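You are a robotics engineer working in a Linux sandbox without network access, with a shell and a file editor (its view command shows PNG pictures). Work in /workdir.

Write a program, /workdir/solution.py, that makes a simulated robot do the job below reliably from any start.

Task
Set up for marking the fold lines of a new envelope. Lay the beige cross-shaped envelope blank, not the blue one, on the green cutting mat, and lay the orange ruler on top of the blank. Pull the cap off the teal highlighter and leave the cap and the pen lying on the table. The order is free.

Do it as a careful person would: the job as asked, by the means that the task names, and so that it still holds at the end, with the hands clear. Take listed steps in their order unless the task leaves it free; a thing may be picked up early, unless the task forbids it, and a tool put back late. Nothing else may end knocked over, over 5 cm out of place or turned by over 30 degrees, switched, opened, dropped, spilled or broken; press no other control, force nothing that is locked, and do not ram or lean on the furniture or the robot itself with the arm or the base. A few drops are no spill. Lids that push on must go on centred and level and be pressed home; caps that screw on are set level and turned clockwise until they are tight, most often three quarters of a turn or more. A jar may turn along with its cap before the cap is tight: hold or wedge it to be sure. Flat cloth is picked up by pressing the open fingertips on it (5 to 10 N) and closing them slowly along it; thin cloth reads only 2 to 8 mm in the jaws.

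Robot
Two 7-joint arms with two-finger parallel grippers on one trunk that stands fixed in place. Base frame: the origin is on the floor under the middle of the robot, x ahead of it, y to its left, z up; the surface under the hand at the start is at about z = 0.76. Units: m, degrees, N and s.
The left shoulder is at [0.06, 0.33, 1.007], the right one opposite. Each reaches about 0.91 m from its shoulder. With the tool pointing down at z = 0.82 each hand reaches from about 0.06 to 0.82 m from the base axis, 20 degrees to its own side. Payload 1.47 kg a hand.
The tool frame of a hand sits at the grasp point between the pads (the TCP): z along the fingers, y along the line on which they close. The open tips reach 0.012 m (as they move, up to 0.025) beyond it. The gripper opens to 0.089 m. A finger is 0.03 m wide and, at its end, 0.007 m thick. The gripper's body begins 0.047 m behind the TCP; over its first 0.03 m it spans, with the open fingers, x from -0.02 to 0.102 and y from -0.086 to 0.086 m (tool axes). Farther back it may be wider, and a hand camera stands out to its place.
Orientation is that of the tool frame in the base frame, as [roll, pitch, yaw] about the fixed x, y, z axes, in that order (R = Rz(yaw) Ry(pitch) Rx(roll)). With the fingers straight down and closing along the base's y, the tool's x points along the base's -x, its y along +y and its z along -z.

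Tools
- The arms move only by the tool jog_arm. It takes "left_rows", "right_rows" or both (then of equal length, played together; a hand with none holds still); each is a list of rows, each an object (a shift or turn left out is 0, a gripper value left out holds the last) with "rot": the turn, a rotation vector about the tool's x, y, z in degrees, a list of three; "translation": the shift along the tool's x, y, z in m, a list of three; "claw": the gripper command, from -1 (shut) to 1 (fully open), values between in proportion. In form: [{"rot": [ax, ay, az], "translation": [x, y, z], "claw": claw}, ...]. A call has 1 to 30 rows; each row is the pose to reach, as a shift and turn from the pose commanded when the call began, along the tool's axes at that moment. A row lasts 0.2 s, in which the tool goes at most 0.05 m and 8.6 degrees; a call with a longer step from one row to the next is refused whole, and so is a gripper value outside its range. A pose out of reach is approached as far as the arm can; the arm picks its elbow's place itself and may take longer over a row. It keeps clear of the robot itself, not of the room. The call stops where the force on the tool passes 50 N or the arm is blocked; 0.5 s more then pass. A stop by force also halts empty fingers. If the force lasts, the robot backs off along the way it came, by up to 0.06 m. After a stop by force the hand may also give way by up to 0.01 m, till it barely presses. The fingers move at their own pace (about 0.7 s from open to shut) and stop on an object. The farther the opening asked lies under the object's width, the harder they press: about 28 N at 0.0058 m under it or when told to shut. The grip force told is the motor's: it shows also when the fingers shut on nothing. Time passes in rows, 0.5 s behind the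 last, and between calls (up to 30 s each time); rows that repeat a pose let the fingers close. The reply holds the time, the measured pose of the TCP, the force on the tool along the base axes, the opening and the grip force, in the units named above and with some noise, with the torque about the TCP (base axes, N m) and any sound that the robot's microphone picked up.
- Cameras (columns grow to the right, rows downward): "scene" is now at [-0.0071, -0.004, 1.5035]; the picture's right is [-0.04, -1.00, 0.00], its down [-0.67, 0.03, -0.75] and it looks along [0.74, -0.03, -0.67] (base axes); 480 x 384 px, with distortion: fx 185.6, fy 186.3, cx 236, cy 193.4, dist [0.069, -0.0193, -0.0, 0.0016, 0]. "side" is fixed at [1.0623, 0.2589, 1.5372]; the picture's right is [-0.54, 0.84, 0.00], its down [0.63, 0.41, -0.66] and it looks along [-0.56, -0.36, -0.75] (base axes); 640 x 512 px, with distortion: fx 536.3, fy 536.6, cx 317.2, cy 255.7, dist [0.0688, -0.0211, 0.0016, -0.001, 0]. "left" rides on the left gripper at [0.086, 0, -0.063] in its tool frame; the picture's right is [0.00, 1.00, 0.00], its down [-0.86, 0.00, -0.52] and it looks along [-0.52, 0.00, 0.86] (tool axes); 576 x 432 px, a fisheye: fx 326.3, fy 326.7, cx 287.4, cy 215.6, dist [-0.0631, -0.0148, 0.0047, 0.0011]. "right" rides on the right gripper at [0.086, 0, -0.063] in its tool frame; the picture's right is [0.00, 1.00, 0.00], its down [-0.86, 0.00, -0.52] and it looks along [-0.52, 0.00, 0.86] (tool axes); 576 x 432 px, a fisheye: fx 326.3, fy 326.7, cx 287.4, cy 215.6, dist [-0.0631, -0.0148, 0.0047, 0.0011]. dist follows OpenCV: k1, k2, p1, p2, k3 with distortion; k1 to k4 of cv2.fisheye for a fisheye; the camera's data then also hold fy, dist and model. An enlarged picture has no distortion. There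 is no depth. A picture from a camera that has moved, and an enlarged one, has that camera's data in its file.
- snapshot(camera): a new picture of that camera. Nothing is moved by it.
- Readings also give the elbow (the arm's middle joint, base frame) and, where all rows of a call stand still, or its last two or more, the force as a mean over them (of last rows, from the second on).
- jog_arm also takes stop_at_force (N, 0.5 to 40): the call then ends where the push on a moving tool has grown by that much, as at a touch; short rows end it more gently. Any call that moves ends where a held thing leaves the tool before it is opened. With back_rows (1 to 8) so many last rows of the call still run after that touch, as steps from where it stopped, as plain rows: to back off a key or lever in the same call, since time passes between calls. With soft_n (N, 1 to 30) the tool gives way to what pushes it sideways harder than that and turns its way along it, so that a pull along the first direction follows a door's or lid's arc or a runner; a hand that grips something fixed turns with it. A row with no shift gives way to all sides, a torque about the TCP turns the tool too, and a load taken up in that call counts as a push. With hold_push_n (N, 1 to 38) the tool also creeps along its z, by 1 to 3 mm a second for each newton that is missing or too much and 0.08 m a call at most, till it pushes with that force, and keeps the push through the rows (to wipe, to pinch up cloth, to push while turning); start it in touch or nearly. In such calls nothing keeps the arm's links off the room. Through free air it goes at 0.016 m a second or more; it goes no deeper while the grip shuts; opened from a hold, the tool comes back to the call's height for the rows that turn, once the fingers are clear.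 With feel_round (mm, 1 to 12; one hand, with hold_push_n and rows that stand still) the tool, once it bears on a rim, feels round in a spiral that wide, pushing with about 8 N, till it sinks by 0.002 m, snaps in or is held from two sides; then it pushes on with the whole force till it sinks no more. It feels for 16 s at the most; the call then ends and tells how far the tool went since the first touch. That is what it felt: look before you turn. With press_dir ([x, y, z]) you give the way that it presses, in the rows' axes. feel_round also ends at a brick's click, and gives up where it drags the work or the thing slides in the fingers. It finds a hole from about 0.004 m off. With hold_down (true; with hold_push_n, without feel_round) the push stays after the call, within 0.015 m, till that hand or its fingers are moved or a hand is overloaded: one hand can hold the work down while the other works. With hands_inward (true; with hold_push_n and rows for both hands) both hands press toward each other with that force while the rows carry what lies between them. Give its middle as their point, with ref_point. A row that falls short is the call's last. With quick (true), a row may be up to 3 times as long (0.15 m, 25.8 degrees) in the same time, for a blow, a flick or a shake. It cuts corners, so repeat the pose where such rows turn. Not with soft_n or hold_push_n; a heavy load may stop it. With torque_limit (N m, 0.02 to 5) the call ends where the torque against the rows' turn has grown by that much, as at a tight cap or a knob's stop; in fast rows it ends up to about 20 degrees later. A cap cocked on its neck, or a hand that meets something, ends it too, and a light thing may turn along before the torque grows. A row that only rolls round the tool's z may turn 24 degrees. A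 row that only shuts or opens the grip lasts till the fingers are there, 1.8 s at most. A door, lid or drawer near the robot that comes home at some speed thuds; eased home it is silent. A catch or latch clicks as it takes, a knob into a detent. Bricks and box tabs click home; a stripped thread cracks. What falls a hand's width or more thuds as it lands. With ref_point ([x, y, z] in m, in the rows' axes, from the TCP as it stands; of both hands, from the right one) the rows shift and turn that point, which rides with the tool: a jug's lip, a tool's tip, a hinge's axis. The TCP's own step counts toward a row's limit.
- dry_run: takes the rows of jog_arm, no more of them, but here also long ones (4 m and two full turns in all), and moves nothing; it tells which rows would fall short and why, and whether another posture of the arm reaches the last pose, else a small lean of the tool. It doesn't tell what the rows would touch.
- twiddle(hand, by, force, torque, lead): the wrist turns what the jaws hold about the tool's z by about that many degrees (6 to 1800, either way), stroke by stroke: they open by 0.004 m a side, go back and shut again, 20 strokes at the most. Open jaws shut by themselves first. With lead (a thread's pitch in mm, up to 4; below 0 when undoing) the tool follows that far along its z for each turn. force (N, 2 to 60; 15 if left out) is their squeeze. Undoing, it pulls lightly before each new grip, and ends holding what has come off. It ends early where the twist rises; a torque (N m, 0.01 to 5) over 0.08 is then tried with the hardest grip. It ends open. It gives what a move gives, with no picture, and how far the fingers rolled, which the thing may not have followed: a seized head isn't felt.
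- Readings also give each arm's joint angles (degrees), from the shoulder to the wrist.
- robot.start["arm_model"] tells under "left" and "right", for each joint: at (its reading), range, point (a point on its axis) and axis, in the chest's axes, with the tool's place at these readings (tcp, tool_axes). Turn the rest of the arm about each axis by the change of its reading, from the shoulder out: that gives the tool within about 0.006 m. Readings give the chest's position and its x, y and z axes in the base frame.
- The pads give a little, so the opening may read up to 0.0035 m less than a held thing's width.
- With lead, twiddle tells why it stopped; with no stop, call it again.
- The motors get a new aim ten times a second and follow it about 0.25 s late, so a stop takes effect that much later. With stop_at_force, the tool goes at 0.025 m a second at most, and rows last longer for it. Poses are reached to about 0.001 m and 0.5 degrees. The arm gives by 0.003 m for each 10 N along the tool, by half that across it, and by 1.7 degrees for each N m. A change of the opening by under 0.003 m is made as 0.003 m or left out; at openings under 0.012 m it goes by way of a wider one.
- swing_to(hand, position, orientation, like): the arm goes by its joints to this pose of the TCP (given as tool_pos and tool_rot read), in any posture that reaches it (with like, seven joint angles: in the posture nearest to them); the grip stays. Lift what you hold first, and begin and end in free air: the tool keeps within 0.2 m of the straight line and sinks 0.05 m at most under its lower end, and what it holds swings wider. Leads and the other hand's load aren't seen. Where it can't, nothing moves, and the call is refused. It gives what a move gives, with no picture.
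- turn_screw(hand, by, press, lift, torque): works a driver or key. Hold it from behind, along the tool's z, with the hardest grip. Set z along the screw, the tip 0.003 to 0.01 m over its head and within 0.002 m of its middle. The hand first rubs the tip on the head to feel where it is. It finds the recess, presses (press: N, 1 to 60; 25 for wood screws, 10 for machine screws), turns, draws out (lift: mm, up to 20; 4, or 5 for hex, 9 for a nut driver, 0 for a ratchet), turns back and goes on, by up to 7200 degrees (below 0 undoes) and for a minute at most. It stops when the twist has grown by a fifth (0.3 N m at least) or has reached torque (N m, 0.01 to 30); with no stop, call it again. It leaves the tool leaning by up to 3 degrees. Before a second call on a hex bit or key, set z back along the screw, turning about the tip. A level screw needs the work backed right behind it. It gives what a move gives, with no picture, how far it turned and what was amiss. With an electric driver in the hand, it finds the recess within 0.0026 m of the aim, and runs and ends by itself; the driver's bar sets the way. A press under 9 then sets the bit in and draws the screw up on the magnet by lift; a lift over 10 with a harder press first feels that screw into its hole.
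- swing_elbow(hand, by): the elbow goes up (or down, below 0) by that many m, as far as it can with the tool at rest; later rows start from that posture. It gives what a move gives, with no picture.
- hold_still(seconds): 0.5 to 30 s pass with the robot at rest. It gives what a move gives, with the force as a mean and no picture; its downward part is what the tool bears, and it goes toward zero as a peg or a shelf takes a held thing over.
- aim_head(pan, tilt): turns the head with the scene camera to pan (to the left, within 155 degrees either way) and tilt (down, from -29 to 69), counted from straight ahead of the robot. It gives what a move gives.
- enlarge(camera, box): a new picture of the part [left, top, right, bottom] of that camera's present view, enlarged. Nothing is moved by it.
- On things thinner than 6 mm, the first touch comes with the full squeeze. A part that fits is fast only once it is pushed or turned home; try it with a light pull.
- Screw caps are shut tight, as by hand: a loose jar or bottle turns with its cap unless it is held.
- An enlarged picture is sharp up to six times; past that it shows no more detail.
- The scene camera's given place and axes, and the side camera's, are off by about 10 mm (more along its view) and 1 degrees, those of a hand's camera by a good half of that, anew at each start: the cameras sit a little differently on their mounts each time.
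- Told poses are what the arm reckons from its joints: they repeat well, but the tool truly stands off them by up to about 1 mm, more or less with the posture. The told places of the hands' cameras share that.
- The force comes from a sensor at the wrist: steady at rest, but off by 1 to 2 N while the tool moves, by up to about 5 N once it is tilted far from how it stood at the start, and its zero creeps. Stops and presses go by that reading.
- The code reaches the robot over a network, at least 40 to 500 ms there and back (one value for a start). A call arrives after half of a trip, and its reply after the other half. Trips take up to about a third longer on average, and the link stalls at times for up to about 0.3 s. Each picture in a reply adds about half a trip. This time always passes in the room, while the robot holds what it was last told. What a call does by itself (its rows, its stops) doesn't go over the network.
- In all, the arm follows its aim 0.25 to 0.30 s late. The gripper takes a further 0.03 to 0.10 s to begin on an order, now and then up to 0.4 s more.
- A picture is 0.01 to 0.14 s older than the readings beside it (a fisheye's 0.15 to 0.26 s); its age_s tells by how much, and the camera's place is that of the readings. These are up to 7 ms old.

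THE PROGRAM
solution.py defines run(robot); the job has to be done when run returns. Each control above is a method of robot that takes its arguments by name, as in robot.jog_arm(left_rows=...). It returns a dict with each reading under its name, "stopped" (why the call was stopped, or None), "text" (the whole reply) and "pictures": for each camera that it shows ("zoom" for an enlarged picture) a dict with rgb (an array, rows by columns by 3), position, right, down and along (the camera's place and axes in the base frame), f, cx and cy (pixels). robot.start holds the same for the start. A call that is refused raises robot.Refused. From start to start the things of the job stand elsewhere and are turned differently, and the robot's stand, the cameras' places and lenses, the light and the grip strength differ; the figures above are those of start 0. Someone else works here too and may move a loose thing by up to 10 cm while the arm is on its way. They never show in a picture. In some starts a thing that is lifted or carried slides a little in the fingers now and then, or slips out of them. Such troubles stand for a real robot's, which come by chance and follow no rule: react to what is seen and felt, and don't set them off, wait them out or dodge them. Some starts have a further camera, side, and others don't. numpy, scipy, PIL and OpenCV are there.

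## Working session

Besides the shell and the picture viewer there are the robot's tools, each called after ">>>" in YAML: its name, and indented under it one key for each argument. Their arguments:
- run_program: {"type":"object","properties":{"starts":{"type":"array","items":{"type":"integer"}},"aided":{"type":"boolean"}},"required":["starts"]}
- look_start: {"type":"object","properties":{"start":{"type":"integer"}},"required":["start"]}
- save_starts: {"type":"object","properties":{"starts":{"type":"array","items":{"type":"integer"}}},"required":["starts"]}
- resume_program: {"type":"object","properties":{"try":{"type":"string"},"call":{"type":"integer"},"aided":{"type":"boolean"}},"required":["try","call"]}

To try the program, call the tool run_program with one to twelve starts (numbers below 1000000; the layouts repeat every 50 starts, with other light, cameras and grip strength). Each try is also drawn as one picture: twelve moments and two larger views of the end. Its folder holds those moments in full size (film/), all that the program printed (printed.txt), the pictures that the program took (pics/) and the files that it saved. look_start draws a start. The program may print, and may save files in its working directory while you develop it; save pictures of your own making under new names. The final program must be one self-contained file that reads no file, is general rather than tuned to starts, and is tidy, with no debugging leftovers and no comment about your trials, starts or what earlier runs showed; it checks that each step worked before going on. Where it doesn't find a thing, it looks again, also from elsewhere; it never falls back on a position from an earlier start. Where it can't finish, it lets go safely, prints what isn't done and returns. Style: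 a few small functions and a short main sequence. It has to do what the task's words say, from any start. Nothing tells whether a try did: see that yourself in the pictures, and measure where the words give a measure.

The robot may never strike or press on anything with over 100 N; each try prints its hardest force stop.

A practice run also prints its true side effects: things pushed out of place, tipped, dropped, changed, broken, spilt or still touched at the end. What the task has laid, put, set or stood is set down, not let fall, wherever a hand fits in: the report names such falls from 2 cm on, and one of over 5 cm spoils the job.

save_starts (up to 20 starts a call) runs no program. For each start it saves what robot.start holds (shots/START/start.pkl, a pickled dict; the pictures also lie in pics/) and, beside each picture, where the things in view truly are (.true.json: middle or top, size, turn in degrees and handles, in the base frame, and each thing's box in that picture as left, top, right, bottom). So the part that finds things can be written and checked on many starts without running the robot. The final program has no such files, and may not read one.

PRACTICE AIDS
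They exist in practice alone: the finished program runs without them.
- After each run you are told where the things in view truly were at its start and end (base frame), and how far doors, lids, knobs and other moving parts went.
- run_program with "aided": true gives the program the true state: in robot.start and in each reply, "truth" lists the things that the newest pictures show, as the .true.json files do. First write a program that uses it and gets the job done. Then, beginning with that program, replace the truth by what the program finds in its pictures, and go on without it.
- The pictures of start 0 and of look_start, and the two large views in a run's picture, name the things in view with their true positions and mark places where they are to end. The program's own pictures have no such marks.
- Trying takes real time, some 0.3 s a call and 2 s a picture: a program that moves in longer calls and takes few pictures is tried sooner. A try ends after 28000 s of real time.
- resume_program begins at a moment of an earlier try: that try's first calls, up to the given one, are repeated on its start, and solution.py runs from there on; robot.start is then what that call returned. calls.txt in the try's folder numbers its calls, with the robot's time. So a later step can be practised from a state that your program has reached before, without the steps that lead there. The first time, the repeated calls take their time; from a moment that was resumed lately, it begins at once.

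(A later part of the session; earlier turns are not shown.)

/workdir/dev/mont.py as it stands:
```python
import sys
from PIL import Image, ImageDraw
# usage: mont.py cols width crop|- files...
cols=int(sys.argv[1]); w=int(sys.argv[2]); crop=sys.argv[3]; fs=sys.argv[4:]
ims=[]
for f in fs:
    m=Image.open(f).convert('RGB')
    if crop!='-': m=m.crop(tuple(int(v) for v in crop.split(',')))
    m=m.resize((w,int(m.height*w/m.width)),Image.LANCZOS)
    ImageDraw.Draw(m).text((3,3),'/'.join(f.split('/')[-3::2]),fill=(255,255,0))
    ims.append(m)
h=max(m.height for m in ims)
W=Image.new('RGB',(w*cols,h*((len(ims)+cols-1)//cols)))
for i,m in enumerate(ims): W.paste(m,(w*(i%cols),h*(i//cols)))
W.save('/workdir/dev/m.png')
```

>>> run_program:
  starts: [36,1,34,6,20,4]
  aided: true

```text
start 36: the program ran to its end; ended at 136 s after 82 calls; force stops 0; side effects: none; picture: runs/032_start36/film.png
truly, at the start (base frame, m): envelope blank middle [0.454, 0.367, 0.761], its own corners [[0.325, 0.438, 0.76], [0.307, 0.354, 0.76], [0.592, 0.3, 0.765], [0.607, 0.372, 0.765]], 100% lying open; green mat top [0.45, 0.101, 0.762], turned 0.0 degrees; ruler middle [0.775, 0.056, 0.761], turned -76.0 degrees; highlighter middle [0.42, -0.13, 0.768], turned -89.0 degrees; highlighter cap middle [0.419, -0.083, 0.769], turned 91.0 degrees; cutting mat middle [0.45, 0.1, 0.761], turned 0.0 degrees; glue nozzle middle [0.733, -0.24, 0.935], turned to 0.0 degrees (shut 0.0, open 180.0); long thin paper wedge middle [0.697, 0.269, 0.76], its own corners [[0.653, 0.292, 0.76], [0.649, 0.279, 0.76], [0.744, 0.251, 0.76], [0.743, 0.255, 0.76]], 100% lying open; long wide paper wedge middle [0.71, 0.276, 0.76], its own corners [[0.666, 0.308, 0.761], [0.653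, 0.294, 0.76], [0.76, 0.251, 0.761], [0.666, 0.308, 0.761]], 100% lying open; right table drawer middle [0.437, -0.27, 0.664], slid to 0.0 (shut 0.0, open 0.31); finished envelope middle [0.617, -0.341, 0.761], its own corners [[0.505, -0.306, 0.76], [0.511, -0.392, 0.76], [0.594, -0.38, 0.761], [0.589, -0.306, 0.761]], 52% lying open; glue bottle middle [0.733, -0.24, 0.842], turned -90.0 degrees; paper scrap middle [0.731, 0.272, 0.76], its own corners [[0.725, 0.276, 0.76], [0.725, 0.276, 0.76], [0.733, 0.267, 0.76], [0.733, 0.278, 0.76]], 100% lying open; paper strip middle [0.731, 0.284, 0.76], its own corners [[0.703, 0.284, 0.76], [0.703, 0.284, 0.76], [0.754, 0.284, 0.76], [0.738, 0.291, 0.76]], 100% lying open; paper strip middle [0.736, 0.316, 0.76], its own corners [[0.716, 0.333, 0.76], [0.743, 0.292, 0.76], [0.758, 0.301, 0.76], [0.727, 0.339, 0.76]], 100% lying open; left table drawer middle [0.437, 0.47, 0.664], slid to 0.0 (shut 0.0, open 0.31)
truly, at the end (base frame, m): envelope blank middle [0.444, 0.097, 0.763], its own corners [[0.301, 0.137, 0.763], [0.303, 0.05, 0.763], [0.593, 0.063, 0.763], [0.592, 0.137, 0.763]], 100% lying open; green mat top [0.451, 0.093, 0.762], turned 1.0 degrees; ruler middle [0.467, 0.113, 0.764], turned -36.0 degrees; highlighter middle [0.423, -0.192, 0.768], turned -91.0 degrees; left table drawer middle [0.437, 0.47, 0.664], slid to 0.0 (shut 0.0, open 0.31); invitation card middle [0.62, -0.49, 0.76], its own corners [[0.573, -0.436, 0.76], [0.563, -0.533, 0.76], [0.666, -0.544, 0.76], [0.677, -0.447, 0.76]], 100% lying open; finished envelope middle [0.617, -0.341, 0.761], its own corners [[0.505, -0.306, 0.76], [0.511, -0.392, 0.76], [0.594, -0.38, 0.761], [0.589, -0.306, 0.761]], 52% lying open; blank paper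 label middle [0.63, -0.6, 0.76], its own corners [[0.597, -0.612, 0.76], [0.656, -0.623, 0.76], [0.662, -0.588, 0.76], [0.603, -0.578, 0.76]], 100% lying open; letter middle [0.66, 0.6, 0.76], its own corners [[0.551, 0.643, 0.76], [0.56, 0.538, 0.76], [0.769, 0.557, 0.76], [0.76, 0.661, 0.76]], 100% lying open; right table drawer middle [0.437, -0.27, 0.664], slid to 0.0 (shut 0.0, open 0.31); glue nozzle middle [0.733, -0.24, 0.935], turned to 0.0 degrees (shut 0.0, open 180.0)
truly, parts that move: glue nozzle turns from 0 (shut) to 180 (open) degrees: 0 at the start, 0 to 0 on the way, 0 at the end; right table drawer slides from 0 (shut) to 310 (open) mm: 0 at the start, 0 to 0 on the way, 0 at the end; left table drawer slides from 0 (shut) to 310 (open) mm: 0 at the start, 0 to 0 on the way, 0 at the end

t8 m429,110,0 b438,368,-12 r739,68,-77 p404,-106,-90
 m[30, 0]e[9, 9]  land {'l': ([-16, 23], 78, 0)} b[24, 0]e[8, 1] b[24, 2]e[7, 3]
t38 m430,102,1 b405,234,-1 r739,68,-77 p404,-106,-90
  land {'l': ([-19, -69], 89, 0)} b[20, -8]e[5, -1] b[18, -10]e[3, -3]
t58 m430,103,1 b428,106,1 r739,68,-77 p404,-106,-90
  land {'l': ([0, 0], 103, -40)} r[38, -14]e[2, -2] r[38, -12]e[2, 0] pinch 16s 5.6Setback while laying the ruler on the blank: stopped in row 13 (left hand): the held thing left the tool; the commanded pose is now the measured one

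t107 m430,102,1 b428,106,0 r448,123,-37 p404,-106,90
  land {'l': ([0, 47], 270, 20), 'r': ([0, -47], -270, 20)} p[18, -10]e[2, 6] p[20, -20]e[4, -4]
t134 m430,102,1 b428,106,0 r448,123,-37 p406,-189,90 p406,-71,-87
All done.

start 1: the program ran to its end; ended at 134 s after 80 calls; force stops 0; side effects: none; picture: runs/032_start1/film.png
truly, at the start (base frame, m): envelope blank middle [0.454, 0.317, 0.761], its own corners [[0.325, 0.388, 0.76], [0.307, 0.304, 0.76], [0.592, 0.25, 0.765], [0.607, 0.322, 0.765]], 100% lying open; green mat top [0.45, 0.051, 0.762], turned 0.0 degrees; ruler middle [0.769, 0.025, 0.761], turned 110.0 degrees; highlighter middle [0.42, -0.18, 0.768], turned -89.0 degrees; highlighter cap middle [0.419, -0.133, 0.769], turned 91.0 degrees; cutting mat middle [0.45, 0.05, 0.761], turned 0.0 degrees; glue nozzle middle [0.733, -0.29, 0.935], turned to 0.0 degrees (shut 0.0, open 180.0); long thin paper wedge middle [0.697, 0.219, 0.76], its own corners [[0.653, 0.242, 0.76], [0.649, 0.229, 0.76], [0.744, 0.201, 0.76], [0.743, 0.205, 0.76]], 100% lying open; glue bottle middle [0.733, -0.29, 0.842], turned -90.0 degrees; right table drawer middle [0.437, -0.32, 0.664], slid to 0.0 (shut 0.0, open 0.31); long wide paper wedge middle [0.71, 0.226, 0.76], its own corners [[0.666, 0.258, 0.761], [0.653, 0.244, 0.76], [0.76, 0.201, 0.761], [0.666, 0.258, 0.761]], 100% lying open; finished envelope middle [0.617, -0.391, 0.761], its own corners [[0.505, -0.356, 0.76], [0.511, -0.442, 0.76], [0.594, -0.43, 0.761], [0.589, -0.356, 0.761]], 52% lying open; paper scrap middle [0.729, 0.242, 0.76], its own corners [[0.722, 0.246, 0.76], [0.714, 0.237, 0.76], [0.74, 0.243, 0.76], [0.74, 0.243, 0.76]], 100% lying open; paper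 strip middle [0.731, 0.234, 0.76], its own corners [[0.703, 0.234, 0.76], [0.703, 0.234, 0.76], [0.754, 0.234, 0.76], [0.738, 0.241, 0.76]], 100% lying open; paper strip middle [0.736, 0.266, 0.76], its own corners [[0.716, 0.283, 0.76], [0.743, 0.242, 0.76], [0.758, 0.251, 0.76], [0.727, 0.289, 0.76]], 100% lying open; paper scrap middle [0.758, 0.222, 0.76], its own corners [[0.747, 0.224, 0.76], [0.753, 0.216, 0.76], [0.753, 0.216, 0.76], [0.766, 0.224, 0.76]], 100% lying open
truly, at the end (base frame, m): envelope blank middle [0.447, 0.045, 0.763], its own corners [[0.305, 0.087, 0.763], [0.305, 0.001, 0.763], [0.596, 0.009, 0.763], [0.595, 0.082, 0.763]], 100% lying open; green mat top [0.45, 0.05, 0.762], turned 0.0 degrees; ruler middle [0.453, 0.042, 0.764], turned -178.0 degrees; highlighter middle [0.422, -0.242, 0.768], turned -89.0 degrees; left table drawer middle [0.437, 0.42, 0.664], slid to 0.0 (shut 0.0, open 0.31); invitation card middle [0.62, -0.54, 0.76], its own corners [[0.573, -0.486, 0.76], [0.563, -0.583, 0.76], [0.666, -0.594, 0.76], [0.677, -0.497, 0.76]], 100% lying open; finished envelope middle [0.617, -0.391, 0.761], its own corners [[0.505, -0.356, 0.76], [0.511, -0.442, 0.76], [0.594, -0.43, 0.761], [0.589, -0.356, 0.761]], 52% lying open; right table drawer middle [0.437, -0.32, 0.664], slid to 0.0 (shut 0.0, open 0.31); letter middle [0.66, 0.55, 0.76], its own corners [[0.551, 0.593, 0.76], [0.56, 0.488, 0.76], [0.769, 0.507, 0.76], [0.76, 0.611, 0.76]], 100% lying open; blank paper label middle [0.63, -0.65, 0.76], its own corners [[0.597, -0.662, 0.76], [0.656, -0.673, 0.76], [0.662, -0.638, 0.76], [0.603, -0.628, 0.76]], 100% lying open; highlighter cap middle [0.42, -0.145, 0.769], turned 92.0 degrees; glue nozzle middle [0.733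, -0.29, 0.935], turned to 0.0 degrees (shut 0.0, open 180.0)
truly, parts that move: glue nozzle turns from 0 (shut) to 180 (open) degrees: 0 at the start, 0 to 0 on the way, 0 at the end; right table drawer slides from 0 (shut) to 310 (open) mm: 0 at the start, 0 to 0 on the way, 0 at the end; left table drawer slides from 0 (shut) to 310 (open) mm: 0 at the start, 0 to 0 on the way, 0 at the end

t8 m449,62,1 b456,333,-10 r771,41,-70 p422,-164,-88
 m[-4, -12]e[-5, -1]  land {'l': ([-17, 24], 80, 0)} b[-4, -20]e[-2, -4] b[0, -14]e[2, 2]
t38 m449,61,1 b416,203,0 r771,41,-70 p422,-165,-89
  land {'l': ([-19, -69], 90, 0)} b[-2, -18]e[-1, -3] b[-2, -18]e[-1, -2]
t57 m449,61,1 b450,58,2 r771,41,-70 p422,-165,-88
  land {'l': ([-5, 14], 110, -40)} r[-8, -14]e[-6, 2] r[-6, -18]e[-4, -2] pinch 9s 4.3 b[0, -16]e[4, -3]
t105 m449,62,1 b449,57,2 r455,54,2 p422,-165,-89
  land {'l': ([-1, 48], 271, 20), 'r': ([1, -48], -269, 20)} p[0, 6]e[2, 12] p[-4, -10]e[-2, -4]
t133 m449,62,1 b449,57,2 r455,54,2 p425,-252,-89 p422,-138,-84
All done.

start 34: the program ran to its end; ended at 162 s after 91 calls; force stops 0; side effects: none; picture: runs/032_start34/film.png
truly, at the start (base frame, m): envelope blank middle [0.454, 0.317, 0.761], its own corners [[0.325, 0.388, 0.76], [0.307, 0.304, 0.76], [0.592, 0.25, 0.765], [0.607, 0.322, 0.765]], 100% lying open; green mat top [0.45, 0.051, 0.762], turned 0.0 degrees; ruler middle [0.741, -0.023, 0.761], turned -94.0 degrees; highlighter middle [0.42, -0.18, 0.768], turned -89.0 degrees; highlighter cap middle [0.419, -0.133, 0.769], turned 91.0 degrees; cutting mat middle [0.45, 0.05, 0.761], turned 0.0 degrees; long thin paper wedge middle [0.697, 0.219, 0.76], its own corners [[0.653, 0.242, 0.76], [0.649, 0.229,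 0.76], [0.744, 0.201, 0.76], [0.743, 0.205, 0.76]], 100% lying open; long wide paper wedge middle [0.71, 0.226, 0.76], its own corners [[0.666, 0.258, 0.761], [0.653, 0.244, 0.76], [0.76, 0.201, 0.761], [0.666, 0.258, 0.761]], 100% lying open; paper scrap middle [0.729, 0.242, 0.76], its own corners [[0.722, 0.246, 0.76], [0.714, 0.237, 0.76], [0.74, 0.243, 0.76], [0.74, 0.243, 0.76]], 100% lying open; glue nozzle middle [0.733, -0.29, 0.935], turned to 0.0 degrees (shut 0.0, open 180.0); paper scrap middle [0.731, 0.222, 0.76], its own corners [[0.725, 0.226, 0.76], [0.725, 0.226, 0.76], [0.733, 0.217, 0.76], [0.733, 0.228, 0.76]], 100% lying open; paper strip middle [0.731, 0.234, 0.76], its own corners [[0.703, 0.234, 0.76], [0.703, 0.234, 0.76], [0.754, 0.234, 0.76], [0.738, 0.241, 0.76]], 100% lying open; paper strip middle [0.736, 0.266, 0.76], its own corners [[0.716, 0.283, 0.76], [0.743, 0.242, 0.76], [0.758, 0.251, 0.76], [0.727, 0.289, 0.76]], 100% lying open; paper scrap middle [0.758, 0.222, 0.76], its own corners [[0.747, 0.224, 0.76], [0.753, 0.216, 0.76], [0.753, 0.216, 0.76], [0.766, 0.224, 0.76]], 100% lying open; short paper wedge middle [0.772, 0.235, 0.76], its own corners [[0.754, 0.248, 0.76], [0.742, 0.237, 0.761], [0.796, 0.227, 0.761], [0.754, 0.248, 0.76]], 100% lying open; paper strip middle [0.779, 0.205, 0.76], its own corners [[0.762, 0.21, 0.76], [0.76, 0.201, 0.76], [0.796, 0.202, 0.76], [0.796, 0.207, 0.76]], 100% lying open
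truly, at the end (base frame, m): envelope blank middle [0.446, 0.052, 0.763], its own corners [[0.304, 0.094, 0.763], [0.304, 0.008, 0.763], [0.594, 0.016, 0.763], [0.594, 0.089, 0.763]], 100% lying open; green mat top [0.45, 0.05, 0.762], turned 0.0 degrees; ruler middle [0.454, 0.055, 0.764], turned -179.0 degrees; highlighter middle [0.424, -0.242, 0.768], turned -89.0 degrees; left table drawer middle [0.437, 0.42, 0.664], slid to 0.0 (shut 0.0, open 0.31); invitation card middle [0.62, -0.54, 0.76], its own corners [[0.573, -0.486, 0.76], [0.563, -0.583, 0.76], [0.666, -0.594, 0.76], [0.677, -0.497, 0.76]], 100% lying open; finished envelope middle [0.617, -0.391, 0.761], its own corners [[0.505, -0.356, 0.76], [0.511, -0.442, 0.76], [0.594, -0.43, 0.761], [0.589, -0.356, 0.761]], 52% lying open; right table drawer middle [0.437, -0.32, 0.664], slid to 0.0 (shut 0.0, open 0.31); letter middle [0.66, 0.55, 0.76], its own corners [[0.551, 0.593, 0.76], [0.56, 0.488, 0.76], [0.769, 0.507, 0.76], [0.76, 0.611, 0.76]], 100% lying open; blank paper label middle [0.63, -0.65, 0.76], its own corners [[0.597, -0.662, 0.76], [0.656, -0.673, 0.76], [0.662, -0.638, 0.76], [0.603, -0.628, 0.76]], 100% lying open; glue nozzle middle [0.733, -0.29, 0.935], turned to 0.0 degrees (shut 0.0, open 180.0); highlighter cap middle [0.424, -0.133, 0.769], turned 91.0 degrees
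truly, parts that move: glue nozzle turns from 0 (shut) to 180 (open) degrees: 0 at the start, 0 to 0 on the way, 0 at the end; left table drawer slides from 0 (shut) to 310 (open) mm: 0 at the start, 0 to 0 on the way, 0 at the end; right table drawer slides from 0 (shut) to 310 (open) mm: 0 at the start, 0 to 0 on the way, 0 at the end

t10 m439,46,0 b449,315,-11 r730,-28,86 p410,-179,-89
 m[8, 12]e[-3, 7]  land {'l': ([-16, 24], 79, 0)} b[8, 6]e[3, 4] b[8, 4]e[2, 2]
t41 m439,47,0 b407,184,0 r729,-28,86 p410,-179,-89
  land {'l': ([-18, -68], 90, 0)} b[6, 10]e[-1, 9] b[8, 4]e[1, 3]
t63 m439,46,0 b439,45,1 r730,-28,86 p411,-179,-89
  land {'r': ([25, -2], -184, -35)} r[10, -16]e[-1, -21]
t84 m439,47,0 b439,45,1 r679,-23,86 p410,-179,-89
  land {'r': ([0, 0], -94, -40)} r[8, 4]e[-3, 0] r[10, 4]e[-1, 0] pinch 10s 5.7 b[14, 8]e[8, 4]
t132 m439,47,0 b439,49,0 r446,51,1 p410,-179,-89
  land {'l': ([-1, 50], 271, 20), 'r': ([1, -50], -269, 20)} p[14, 4]e[4, -3] p[14, 8]e[4, 1]
t160 m439,47,0 b438,49,0 r447,52,1 p414,-266,-88 p415,-141,-88
All done.

start 6: the program ran to its end; ended at 139 s after 83 calls; force stops 0; side effects: none; picture: runs/032_start6/film.png
truly, at the start (base frame, m): envelope blank middle [0.504, 0.317, 0.761], its own corners [[0.374, 0.388, 0.76], [0.357, 0.304, 0.76], [0.642, 0.25, 0.765], [0.657, 0.322, 0.765]], 100% lying open; green mat top [0.5, 0.051, 0.762], turned 0.0 degrees; ruler middle [0.836, -0.153, 0.761], turned -5.0 degrees; highlighter middle [0.47, -0.18, 0.768], turned -89.0 degrees; cutting mat middle [0.5, 0.05, 0.761], turned 0.0 degrees; highlighter cap middle [0.469, -0.133, 0.769], turned 91.0 degrees; glue nozzle middle [0.783, -0.29, 0.935], turned to 0.0 degrees (shut 0.0, open 180.0); finished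 envelope middle [0.668, -0.391, 0.761], its own corners [[0.555, -0.356, 0.76], [0.561, -0.442, 0.76], [0.645, -0.43, 0.761], [0.639, -0.356, 0.761]], 52% lying open; right table drawer middle [0.487, -0.32, 0.664], slid to 0.0 (shut 0.0, open 0.31); long thin paper wedge middle [0.747, 0.219, 0.76], its own corners [[0.703, 0.242, 0.76], [0.699, 0.229, 0.76], [0.794, 0.201, 0.76], [0.793, 0.205, 0.76]], 100% lying open; long wide paper wedge middle [0.76, 0.226, 0.76], its own corners [[0.716, 0.258, 0.761], [0.703, 0.244, 0.76], [0.81, 0.201, 0.761], [0.716, 0.258, 0.761]], 100% lying open; glue bottle middle [0.783, -0.29, 0.842], turned -90.0 degrees; paper scrap middle [0.781, 0.222, 0.76], its own corners [[0.775, 0.226, 0.76], [0.775, 0.226, 0.76], [0.783, 0.217, 0.76], [0.783, 0.228, 0.76]], 100% lying open; paper scrap middle [0.779, 0.242, 0.76], its own corners [[0.772, 0.246, 0.76], [0.764, 0.237, 0.76], [0.79, 0.243, 0.76], [0.79, 0.244, 0.76]], 100% lying open; paper strip middle [0.781, 0.234, 0.76], its own corners [[0.753, 0.234, 0.76], [0.753, 0.234, 0.76], [0.804, 0.234, 0.76], [0.788, 0.241, 0.76]], 100% lying open; invitation card middle [0.67, -0.54, 0.76], its own corners [[0.623, -0.486, 0.76], [0.613, -0.583, 0.76], [0.717, -0.594, 0.76], [0.727, -0.497, 0.76]], 100% lying open
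truly, at the end (base frame, m): envelope blank middle [0.494, 0.05, 0.763], its own corners [[0.352, 0.089, 0.763], [0.354, 0.003, 0.763], [0.644, 0.016, 0.763], [0.642, 0.09, 0.763]], 100% lying open; green mat top [0.5, 0.051, 0.762], turned 0.0 degrees; ruler middle [0.508, 0.051, 0.764], turned 1.0 degrees; highlighter middle [0.468, -0.242, 0.768], turned -91.0 degrees; left table drawer middle [0.487, 0.42, 0.664], slid to 0.0 (shut 0.0, open 0.31); right table drawer middle [0.487, -0.32, 0.664], slid to 0.0 (shut 0.0, open 0.31); invitation card middle [0.67, -0.54, 0.76], its own corners [[0.623, -0.486, 0.76], [0.613, -0.583, 0.76], [0.717, -0.594, 0.76], [0.727, -0.497, 0.76]], 100% lying open; finished envelope middle [0.668, -0.391, 0.761], its own corners [[0.555, -0.356, 0.76], [0.561, -0.442, 0.76], [0.645, -0.43, 0.761], [0.639, -0.356, 0.761]], 52% lying open; letter middle [0.71, 0.55, 0.76], its own corners [[0.601, 0.593, 0.76], [0.61, 0.489, 0.76], [0.819, 0.507, 0.76], [0.81, 0.611, 0.76]], 100% lying open; blank paper label middle [0.68, -0.65, 0.76], its own corners [[0.647, -0.662, 0.76], [0.707, -0.672, 0.76], [0.713, -0.638, 0.76], [0.653, -0.628, 0.76]], 100% lying open; highlighter cap middle [0.472, -0.133, 0.769], turned 88.0 degrees
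truly, parts that move: glue nozzle turns from 0 (shut) to 180 (open) degrees: 0 at the start, 0 to 0 on the way, 0 at the end; right table drawer slides from 0 (shut) to 310 (open) mm: 0 at the start, 0 to 0 on the way, 0 at the end; left table drawer slides from 0 (shut) to 310 (open) mm: 0 at the start, 0 to 0 on the way, 0 at the end; ink pad lid turns from 0 (shut) to 125 (open) degrees: -0 at the start, -0 to -0 on the way, -0 at the end

t8 m492,46,-1 b504,311,-12 r832,-164,-5 p462,-177,88
 m[14, 2]e[6, -3]  land {'l': ([-17, 24], 78, 0)} b[8, 0]e[8, -6] b[8, -2]e[8, -8]
t40 m492,43,0 b468,178,-2 r832,-164,-5 p463,-177,88
  land {'l': ([-21, -69], 88, 0)} b[8, 2]e[6, -2] b[8, -2]e[6, -6]
t63 m492,46,-1 b491,43,1 r832,-164,-5 p463,-177,88
  land {'r': ([-30, 3], -185, -40)} r[16, 12]e[12, 1] r[6, 12]e[2, 1] pinch 13s 6.1 b[30, 6]e[27, 2]
t109 m493,46,-1 b489,45,0 r504,46,0 p463,-177,88
  land {'l': ([2, 50], 268, 20), 'r': ([-2, -50], -272, 20)} p[4, 8]e[-3, 3] p[12, -2]e[5, -7]
t137 m493,46,-1 b489,45,0 r504,47,0 p459,-265,-90 p465,-140,-89
All done.

start 20: the program ran to its end; ended at 138 s after 82 calls; force stops 0; side effects: none; picture: runs/032_start20/film.png
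truly, at the start (base frame, m): envelope blank middle [0.454, 0.367, 0.761], its own corners [[0.325, 0.438, 0.76], [0.307, 0.354, 0.76], [0.592, 0.3, 0.765], [0.607, 0.372, 0.765]], 100% lying open; green mat top [0.45, 0.101, 0.762], turned 0.0 degrees; ruler middle [0.812, -0.062, 0.761], turned -159.0 degrees; highlighter middle [0.42, -0.13, 0.768], turned -89.0 degrees; cutting mat middle [0.45, 0.1, 0.761], turned 0.0 degrees; long thin paper wedge middle [0.697, 0.269, 0.76], its own corners [[0.653, 0.292, 0.76], [0.649, 0.279, 0.76], [0.744, 0.251, 0.76], [0.743, 0.255, 0.76]], 100% lying open; long wide paper wedge middle [0.71, 0.276, 0.76], its own corners [[0.666, 0.308, 0.761], [0.653, 0.294, 0.76], [0.76, 0.251, 0.761], [0.666, 0.308, 0.761]], 100% lying open; paper strip middle [0.731, 0.284, 0.76], its own corners [[0.703, 0.284, 0.76], [0.703, 0.284, 0.76], [0.754, 0.284, 0.76], [0.738, 0.291, 0.76]], 100% lying open; paper strip middle [0.736, 0.316, 0.76], its own corners [[0.716, 0.333, 0.76], [0.743, 0.292, 0.76], [0.758, 0.301, 0.76], [0.727, 0.339, 0.76]], 100% lying open; highlighter cap middle [0.419, -0.083, 0.769], turned 91.0 degrees; short paper wedge middle [0.772, 0.285, 0.76], its own corners [[0.754, 0.298, 0.76], [0.742, 0.287, 0.761], [0.796, 0.277, 0.761], [0.754, 0.298, 0.76]], 100% lying open; paper strip middle [0.779, 0.255, 0.76], its own corners [[0.762, 0.26, 0.76], [0.76, 0.251, 0.76], [0.796, 0.252, 0.76], [0.796, 0.257, 0.76]], 100% lying open; glue nozzle middle [0.733, -0.24, 0.935], turned to 0.0 degrees (shut 0.0, open 180.0); chrysanthemum spray middle [0.716, 0.376, 0.782], turned -90.0 degrees; chrysanthemum spray middle [0.737, 0.347, 0.78], turned -90.0 degrees; aster sprig middle [0.802, 0.332, 0.776], turned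 -90.0 degrees
truly, at the end (base frame, m): envelope blank middle [0.446, 0.099, 0.763], its own corners [[0.304, 0.143, 0.763], [0.304, 0.056, 0.763], [0.595, 0.061, 0.763], [0.595, 0.135, 0.763]], 100% lying open; green mat top [0.45, 0.101, 0.762], turned 0.0 degrees; ruler middle [0.45, 0.096, 0.764], turned 179.0 degrees; highlighter middle [0.419, -0.193, 0.768], turned -90.0 degrees; left table drawer middle [0.437, 0.47, 0.664], slid to 0.0 (shut 0.0, open 0.31); invitation card middle [0.62, -0.49, 0.76], its own corners [[0.573, -0.436, 0.76], [0.563, -0.533, 0.76], [0.666, -0.544, 0.76], [0.677, -0.447, 0.76]], 100% lying open; finished envelope middle [0.617, -0.341, 0.761], its own corners [[0.505, -0.306, 0.76], [0.511, -0.392, 0.76], [0.594, -0.38, 0.761], [0.589, -0.306, 0.761]], 52% lying open; blank paper label middle [0.63, -0.6, 0.76], its own corners [[0.597, -0.612, 0.76], [0.656, -0.623, 0.76], [0.662, -0.588, 0.76], [0.603, -0.578, 0.76]], 100% lying open; letter middle [0.66, 0.6, 0.76], its own corners [[0.551, 0.643, 0.76], [0.56, 0.538, 0.76], [0.769, 0.557, 0.76], [0.76, 0.661, 0.76]], 100% lying open; right table drawer middle [0.437, -0.27, 0.664], slid to 0.0 (shut 0.0, open 0.31); glue nozzle middle [0.733, -0.24, 0.935], turned to 0.0 degrees (shut 0.0, open 180.0)
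truly, parts that move: glue nozzle turns from 0 (shut) to 180 (open) degrees: 0 at the start, 0 to 0 on the way, 0 at the end; left table drawer slides from 0 (shut) to 310 (open) mm: 0 at the start, 0 to 0 on the way, 0 at the end; right table drawer slides from 0 (shut) to 310 (open) mm: 0 at the start, 0 to 0 on the way, 0 at the end; ink pad lid turns from 0 (shut) to 125 (open) degrees: -0 at the start, -0 to -0 on the way, -0 at the end

t10 m445,114,0 b455,385,-11 r816,-44,21 p417,-112,90
 m[2, -10]e[-3, 3]  land {'l': ([-16, 23], 79, 0)} b[2, -22]e[3, -4] b[6, -16]e[7, 2]
t43 m445,115,0 b410,258,0 r808,-48,21 p416,-111,90
  land {'l': ([-18, -69], 90, 0)} b[6, -20]e[4, -1] b[6, -22]e[4, -3]
t64 m445,114,0 b444,111,0 r808,-48,21 p416,-111,89
  land {'r': ([0, 0], -159, -40)} r[4, -16]e[0, -2] r[-2, -20]e[-6, -6] pinch 9s 4.4 b[6, -18]e[4, -3]
t109 m445,115,0 b444,115,0 r447,111,0 p416,-111,89
  land {'l': ([1, 50], 269, 20), 'r': ([-1, -50], -271, 20)} p[6, 0]e[2, 11] p[2, -2]e[-2, 9]
t136 m445,115,0 b444,115,0 r447,110,0 p415,-197,89 p417,-74,-86
All done.

start 4: the program ran to its end; ended at 376 s after 224 calls; force stops 0; side effects: cutting mat was pushed out of place; blank is still touched; picture: runs/032_start4/film.png
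truly, at the start (base frame, m): envelope blank middle [0.504, 0.317, 0.761], its own corners [[0.375, 0.388, 0.76], [0.357, 0.304, 0.76], [0.642, 0.25, 0.765], [0.657, 0.322, 0.765]], 100% lying open; green mat top [0.5, 0.05, 0.763], turned 0.0 degrees; ruler middle [0.751, -0.064, 0.761], turned 127.0 degrees; highlighter middle [0.47, -0.18, 0.768], turned -89.0 degrees; highlighter cap middle [0.469, -0.133, 0.769], turned 91.0 degrees; cutting mat middle [0.5, 0.05, 0.762], turned 0.0 degrees; glue nozzle middle [0.783, -0.29, 0.935], turned to 0.0 degrees (shut 0.0, open 180.0); long thin paper wedge middle [0.747, 0.219, 0.76], its own corners [[0.703, 0.242, 0.76], [0.699, 0.229, 0.76], [0.794, 0.201, 0.76], [0.793, 0.205, 0.76]], 100% lying open; right table drawer middle [0.487, -0.32, 0.664], slid to 0.0 (shut 0.0, open 0.31); long wide paper wedge middle [0.76, 0.226, 0.76], its own corners [[0.716, 0.258, 0.761], [0.703, 0.244, 0.76], [0.81, 0.201, 0.761], [0.716, 0.258, 0.761]], 100% lying open; left table drawer middle [0.487, 0.42, 0.664], slid to 0.0 (shut 0.0, open 0.31); finished envelope middle [0.667, -0.391, 0.761], its own corners [[0.555, -0.356, 0.76], [0.561, -0.442, 0.76], [0.644, -0.43, 0.761], [0.639, -0.356, 0.761]], 52% lying open; glue bottle middle [0.783, -0.29, 0.842], turned -90.0 degrees
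truly, at the end (base frame, m): envelope blank middle [0.216, -0.077, 0.751], its own corners [[0.172, -0.216, 0.727], [0.258, -0.218, 0.737], [0.254, 0.07, 0.769], [0.182, 0.072, 0.751]], 100% lying open; green mat top [0.378, 0.104, 0.762], turned 24.0 degrees; ruler middle [0.307, -0.071, 0.763], turned -158.0 degrees; highlighter middle [0.473, -0.242, 0.768], turned -89.0 degrees; left table drawer middle [0.487, 0.42, 0.664], slid to 0.0 (shut 0.0, open 0.31); invitation card middle [0.67, -0.54, 0.76], its own corners [[0.623, -0.486, 0.76], [0.613, -0.583, 0.76], [0.716, -0.594, 0.76], [0.727, -0.497, 0.76]], 100% lying open; right table drawer middle [0.487, -0.32, 0.664], slid to 0.0 (shut 0.0, open 0.31); finished envelope middle [0.667, -0.391, 0.761], its own corners [[0.555, -0.356, 0.76], [0.561, -0.442, 0.76], [0.644, -0.43, 0.761], [0.639, -0.356, 0.761]], 52% lying open; letter middle [0.71, 0.55, 0.76], its own corners [[0.601, 0.593, 0.76], [0.61, 0.488, 0.76], [0.819, 0.507, 0.76], [0.81, 0.611, 0.76]], 100% lying open; blank paper label middle [0.68, -0.65, 0.76], its own corners [[0.647, -0.662, 0.76], [0.706, -0.673, 0.76], [0.712, -0.638, 0.76], [0.653, -0.628, 0.76]], 100% lying open; highlighter cap middle [0.472, -0.133, 0.769], turned 92.0 degrees
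truly, parts that move: glue nozzle turns from 0 (shut) to 180 (open) degrees: 0 at the start, 0 to 0 on the way, 0 at the end; right table drawer slides from 0 (shut) to 310 (open) mm: 0 at the start, 0 to 0 on the way, 0 at the end; left table drawer slides from 0 (shut) to 310 (open) mm: 0 at the start, 0 to 0 on the way, 0 at the end; lamp shade turns from 0 (shut) to 50 (open) degrees: 0 at the start, 0 to 0 on the way, 0 at the end; lamp arm turns from 0 (shut) to 40 (open) degrees: 0 at the start, 0 to 0 on the way, 0 at the end; lamp switch turns from 0 (shut) to 16 (open) degrees: 0 at the start, 0 to 0 on the way, 0 at the end

t10 m486,44,0 b494,302,-11 r731,-69,-53 p461,-174,-89
 m[12, 10]e[-2, 4]  land {'l': ([-16, 23], 79, 0)} b[12, 12]e[2, -3] b[12, 16]e[2, 1]
t41 m486,43,0 b455,170,-1 r731,-69,-53 p461,-174,-89
  land {'l': ([-19, -69], 89, 0)} b[10, 4]e[0, -6] b[8, 2]e[-2, -7]
t62 m486,43,0 b485,46,1 r731,-69,-53 p461,-175,-89
  land {'l': ([0, 0], 127, -40)} r[20, 0]e[-1, -5] r[18, 2]e[-3, -3] pinch 14s 4.0Setback while laying the ruler on the blank: the ruler slipped out

t105 m470,56,6 b471,61,7 r702,-51,-57 p461,-174,-89
  land {'l': ([0, 0], 123, -40)} r[20, -2]e[0, -7] r[18, 2]e[-2, -3] pinch 10s 7.2Setback while laying the ruler on the blank: stopped in row 10 (left hand): the held thing left the tool; the commanded pose is now the measured one

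t140 m369,94,23 b369,99,25 r582,24,-64 p461,-174,-89
  land {'l': ([0, 0], 116, -40)} r[16, -2]e[-1, -9] r[14, 4]e[-3, -3] pinch 10s 7.3Setback while laying the ruler on the blank: the blank is not under the hand

t206 m370,94,23 None r413,103,24 p461,-174,-89
Setback while laying the blank on the mat: the blank or the mat was not found

t208 m370,94,23 b177,-431,-81 r413,104,24 p460,-174,-89
Setback while laying the blank on the mat: an arm fell short

t230 m370,94,23 b1074,636,39 r413,103,24 p460,-174,90
Setback while laying the blank on the mat: an arm fell short

t238 m370,94,23 b178,-432,-81 r413,103,24 p460,-174,-90
  land {'l': ([0, 0], 24, -40)} r[-2, 4]e[33, 16] r[-4, 4]e[31, 16] pinch 10s 7.1Setback while laying the ruler on the blank: an arm fell short

t307 m367,95,24 None None p460,-174,-89
Setback while laying the ruler on the blank: the ruler or the blank was not found

t328 m367,95,24 b1074,637,40 None p460,-175,-89
  land {'l': ([-1, 48], 271, 20), 'r': ([1, -48], -269, 20)} p[12, 12]e[2, 8] p[12, -12]e[2, -16]
t375 m367,95,24 b178,-432,-81 None p464,-259,-88 p462,-138,-83
Not done: laying the blank on the mat; laying the ruler on the blank
```

View /workdir/runs/032_start4/film.png

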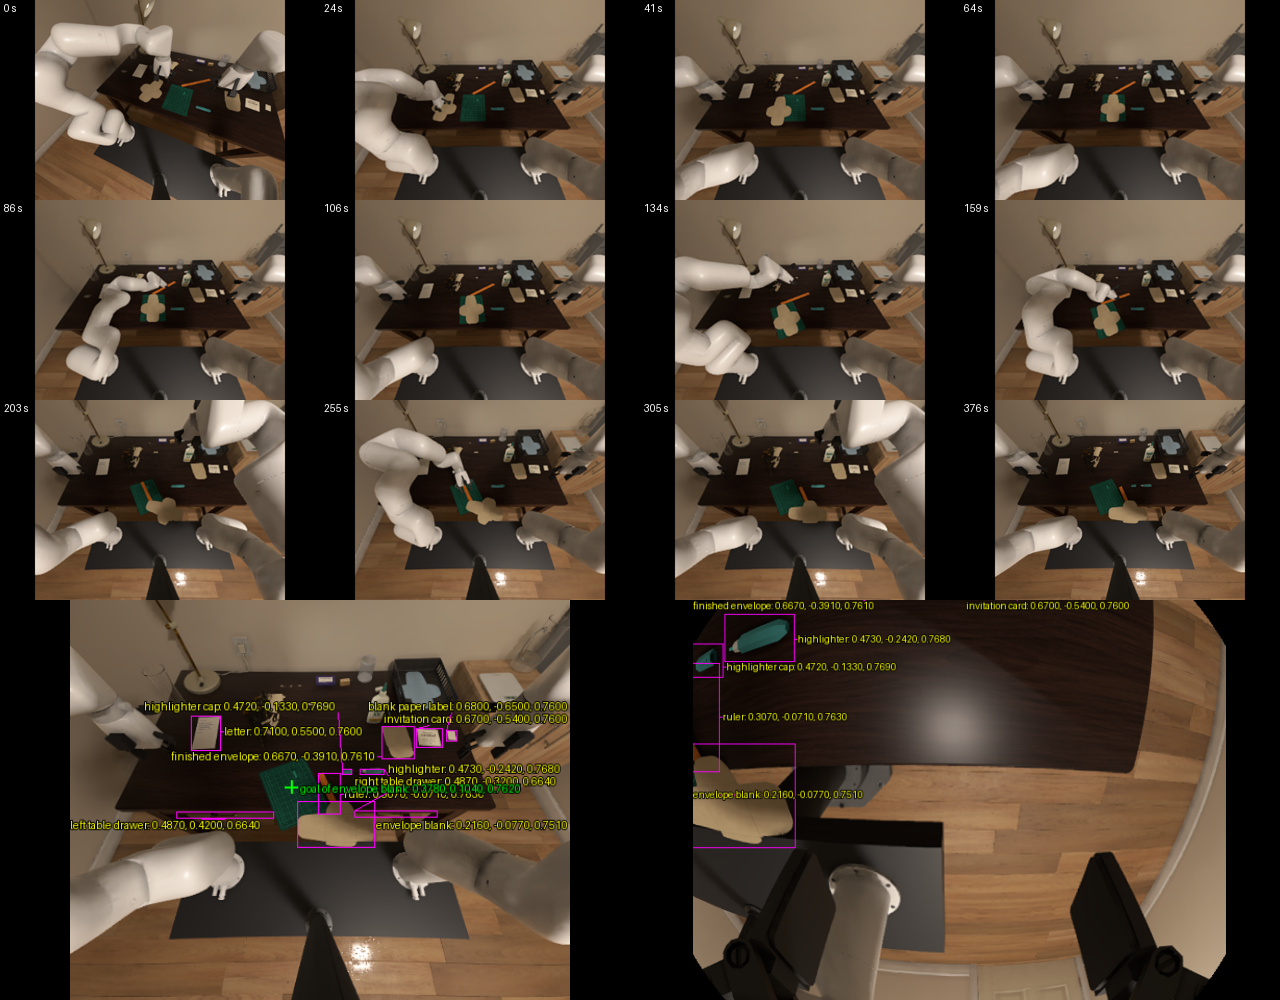

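```bash
cd /workdir; ls runs/032_start4/pics | grep png | tr '\n' ' '; sed -n 33,100p runs/032_start4/calls.txt | tr '\n' ';'
```

```text
000_left.png 000_right.png 000_scene.png 000_side.png 008_zoom.png 010_left.png 014_left.png 018_left.png 026_zoom.png 034_zoom.png 038_left.png 042_left.png 050_zoom.png 054_left.png 058_left.png 080_zoom.png 084_left.png 087_left.png 106_zoom.png 109_left.png 113_left.png 127_left.png 135_zoom.png 137_zoom.png 140_zoom.png 142_zoom.png 144_left.png 148_right.png 152_zoom.png 154_zoom.png 156_zoom.png 159_zoom.png 167_zoom.png 171_zoom.png 174_zoom.png 176_zoom.png 178_zoom.png 182_left.png 186_left.png 204_zoom.png 206_zoom.png 208_zoom.png 210_zoom.png 212_left.png 216_right.png 220_zoom.png 222_zoom.png 224_zoom.png 226_zoom.png 228_left.png 232_right.png 236_left.png 237_right.png 250_zoom.png 253_zoom.png 255_zoom.png 257_zoom.png 259_left.png 262_right.png 33 52.0 s snapshot;34 55.5 s jog_arm;35 56.4 s jog_arm;36 58.8 s jog_arm;37 62.9 s jog_arm;38 64.0 s aim_head;39 64.2 s enlarge;40 69.2 s jog_arm;41 71.5 s jog_arm;42 71.7 s snapshot;43 73.5 s jog_arm;44 75.5 s jog_arm;45 75.7 s snapshot;46 77.2 s jog_arm;47 78.5 s jog_arm;48 79.8 s jog_arm;49 81.1 s jog_arm;50 82.6 s jog_arm;51 84.6 s jog_arm;52 86.2 s jog_arm;53 87.8 s jog_arm;54 89.2 s jog_arm;55 90.7 s jog_arm;56 94.4 s jog_arm;57 95.8 s jog_arm;58 98.0 s jog_arm;59 101.0 s jog_arm;60 105.3 s swing_to;61 106.5 s aim_head;62 106.7 s enlarge;63 110.6 s jog_arm;64 112.2 s jog_arm;65 112.4 s snapshot;66 114.1 s jog_arm;67 116.1 s jog_arm;68 116.2 s snapshot;69 117.7 s jog_arm;70 119.0 s jog_arm;71 120.3 s jog_arm;72 121.7 s jog_arm;73 123.2 s jog_arm;74 124.3 s jog_arm;75 125.6 s jog_arm;76 127.9 s jog_arm;77 130.5 s jog_arm;78 131.9 s jog_arm;79 134.2 s jog_arm;80 138.2 s jog_arm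;81 140.8 s swing_to;82 142.0 s aim_head;83 142.2 s enlarge;84 145.7 s jog_arm;85 147.3 s jog_arm;86 147.4 s snapshot;87 149.3 s jog_arm;88 151.2 s jog_arm;89 151.4 s snapshot;90 152.8 s jog_arm;91 154.2 s jog_arm;92 155.5 s jog_arm;93 156.8 s jog_arm;94 158.3 s jog_arm;95 159.4 s jog_arm;96 160.7 s jog_arm;97 162.2 s jog_arm;98 165.6 s jog_arm;99 171.5 s jog_arm;100 172.4 s jog_arm;
```

```bash
cd /workdir; python dev/mont.py 3 520 - runs/032_start4/pics/{050_zoom,058_left,080_zoom,087_left,106_zoom,113_left,127_left,135_zoom}.png runs/032_start36/pics/$(ls runs/032_start36/pics | grep zoom.png | sed -n 5p)
```

```text
(no output)
```

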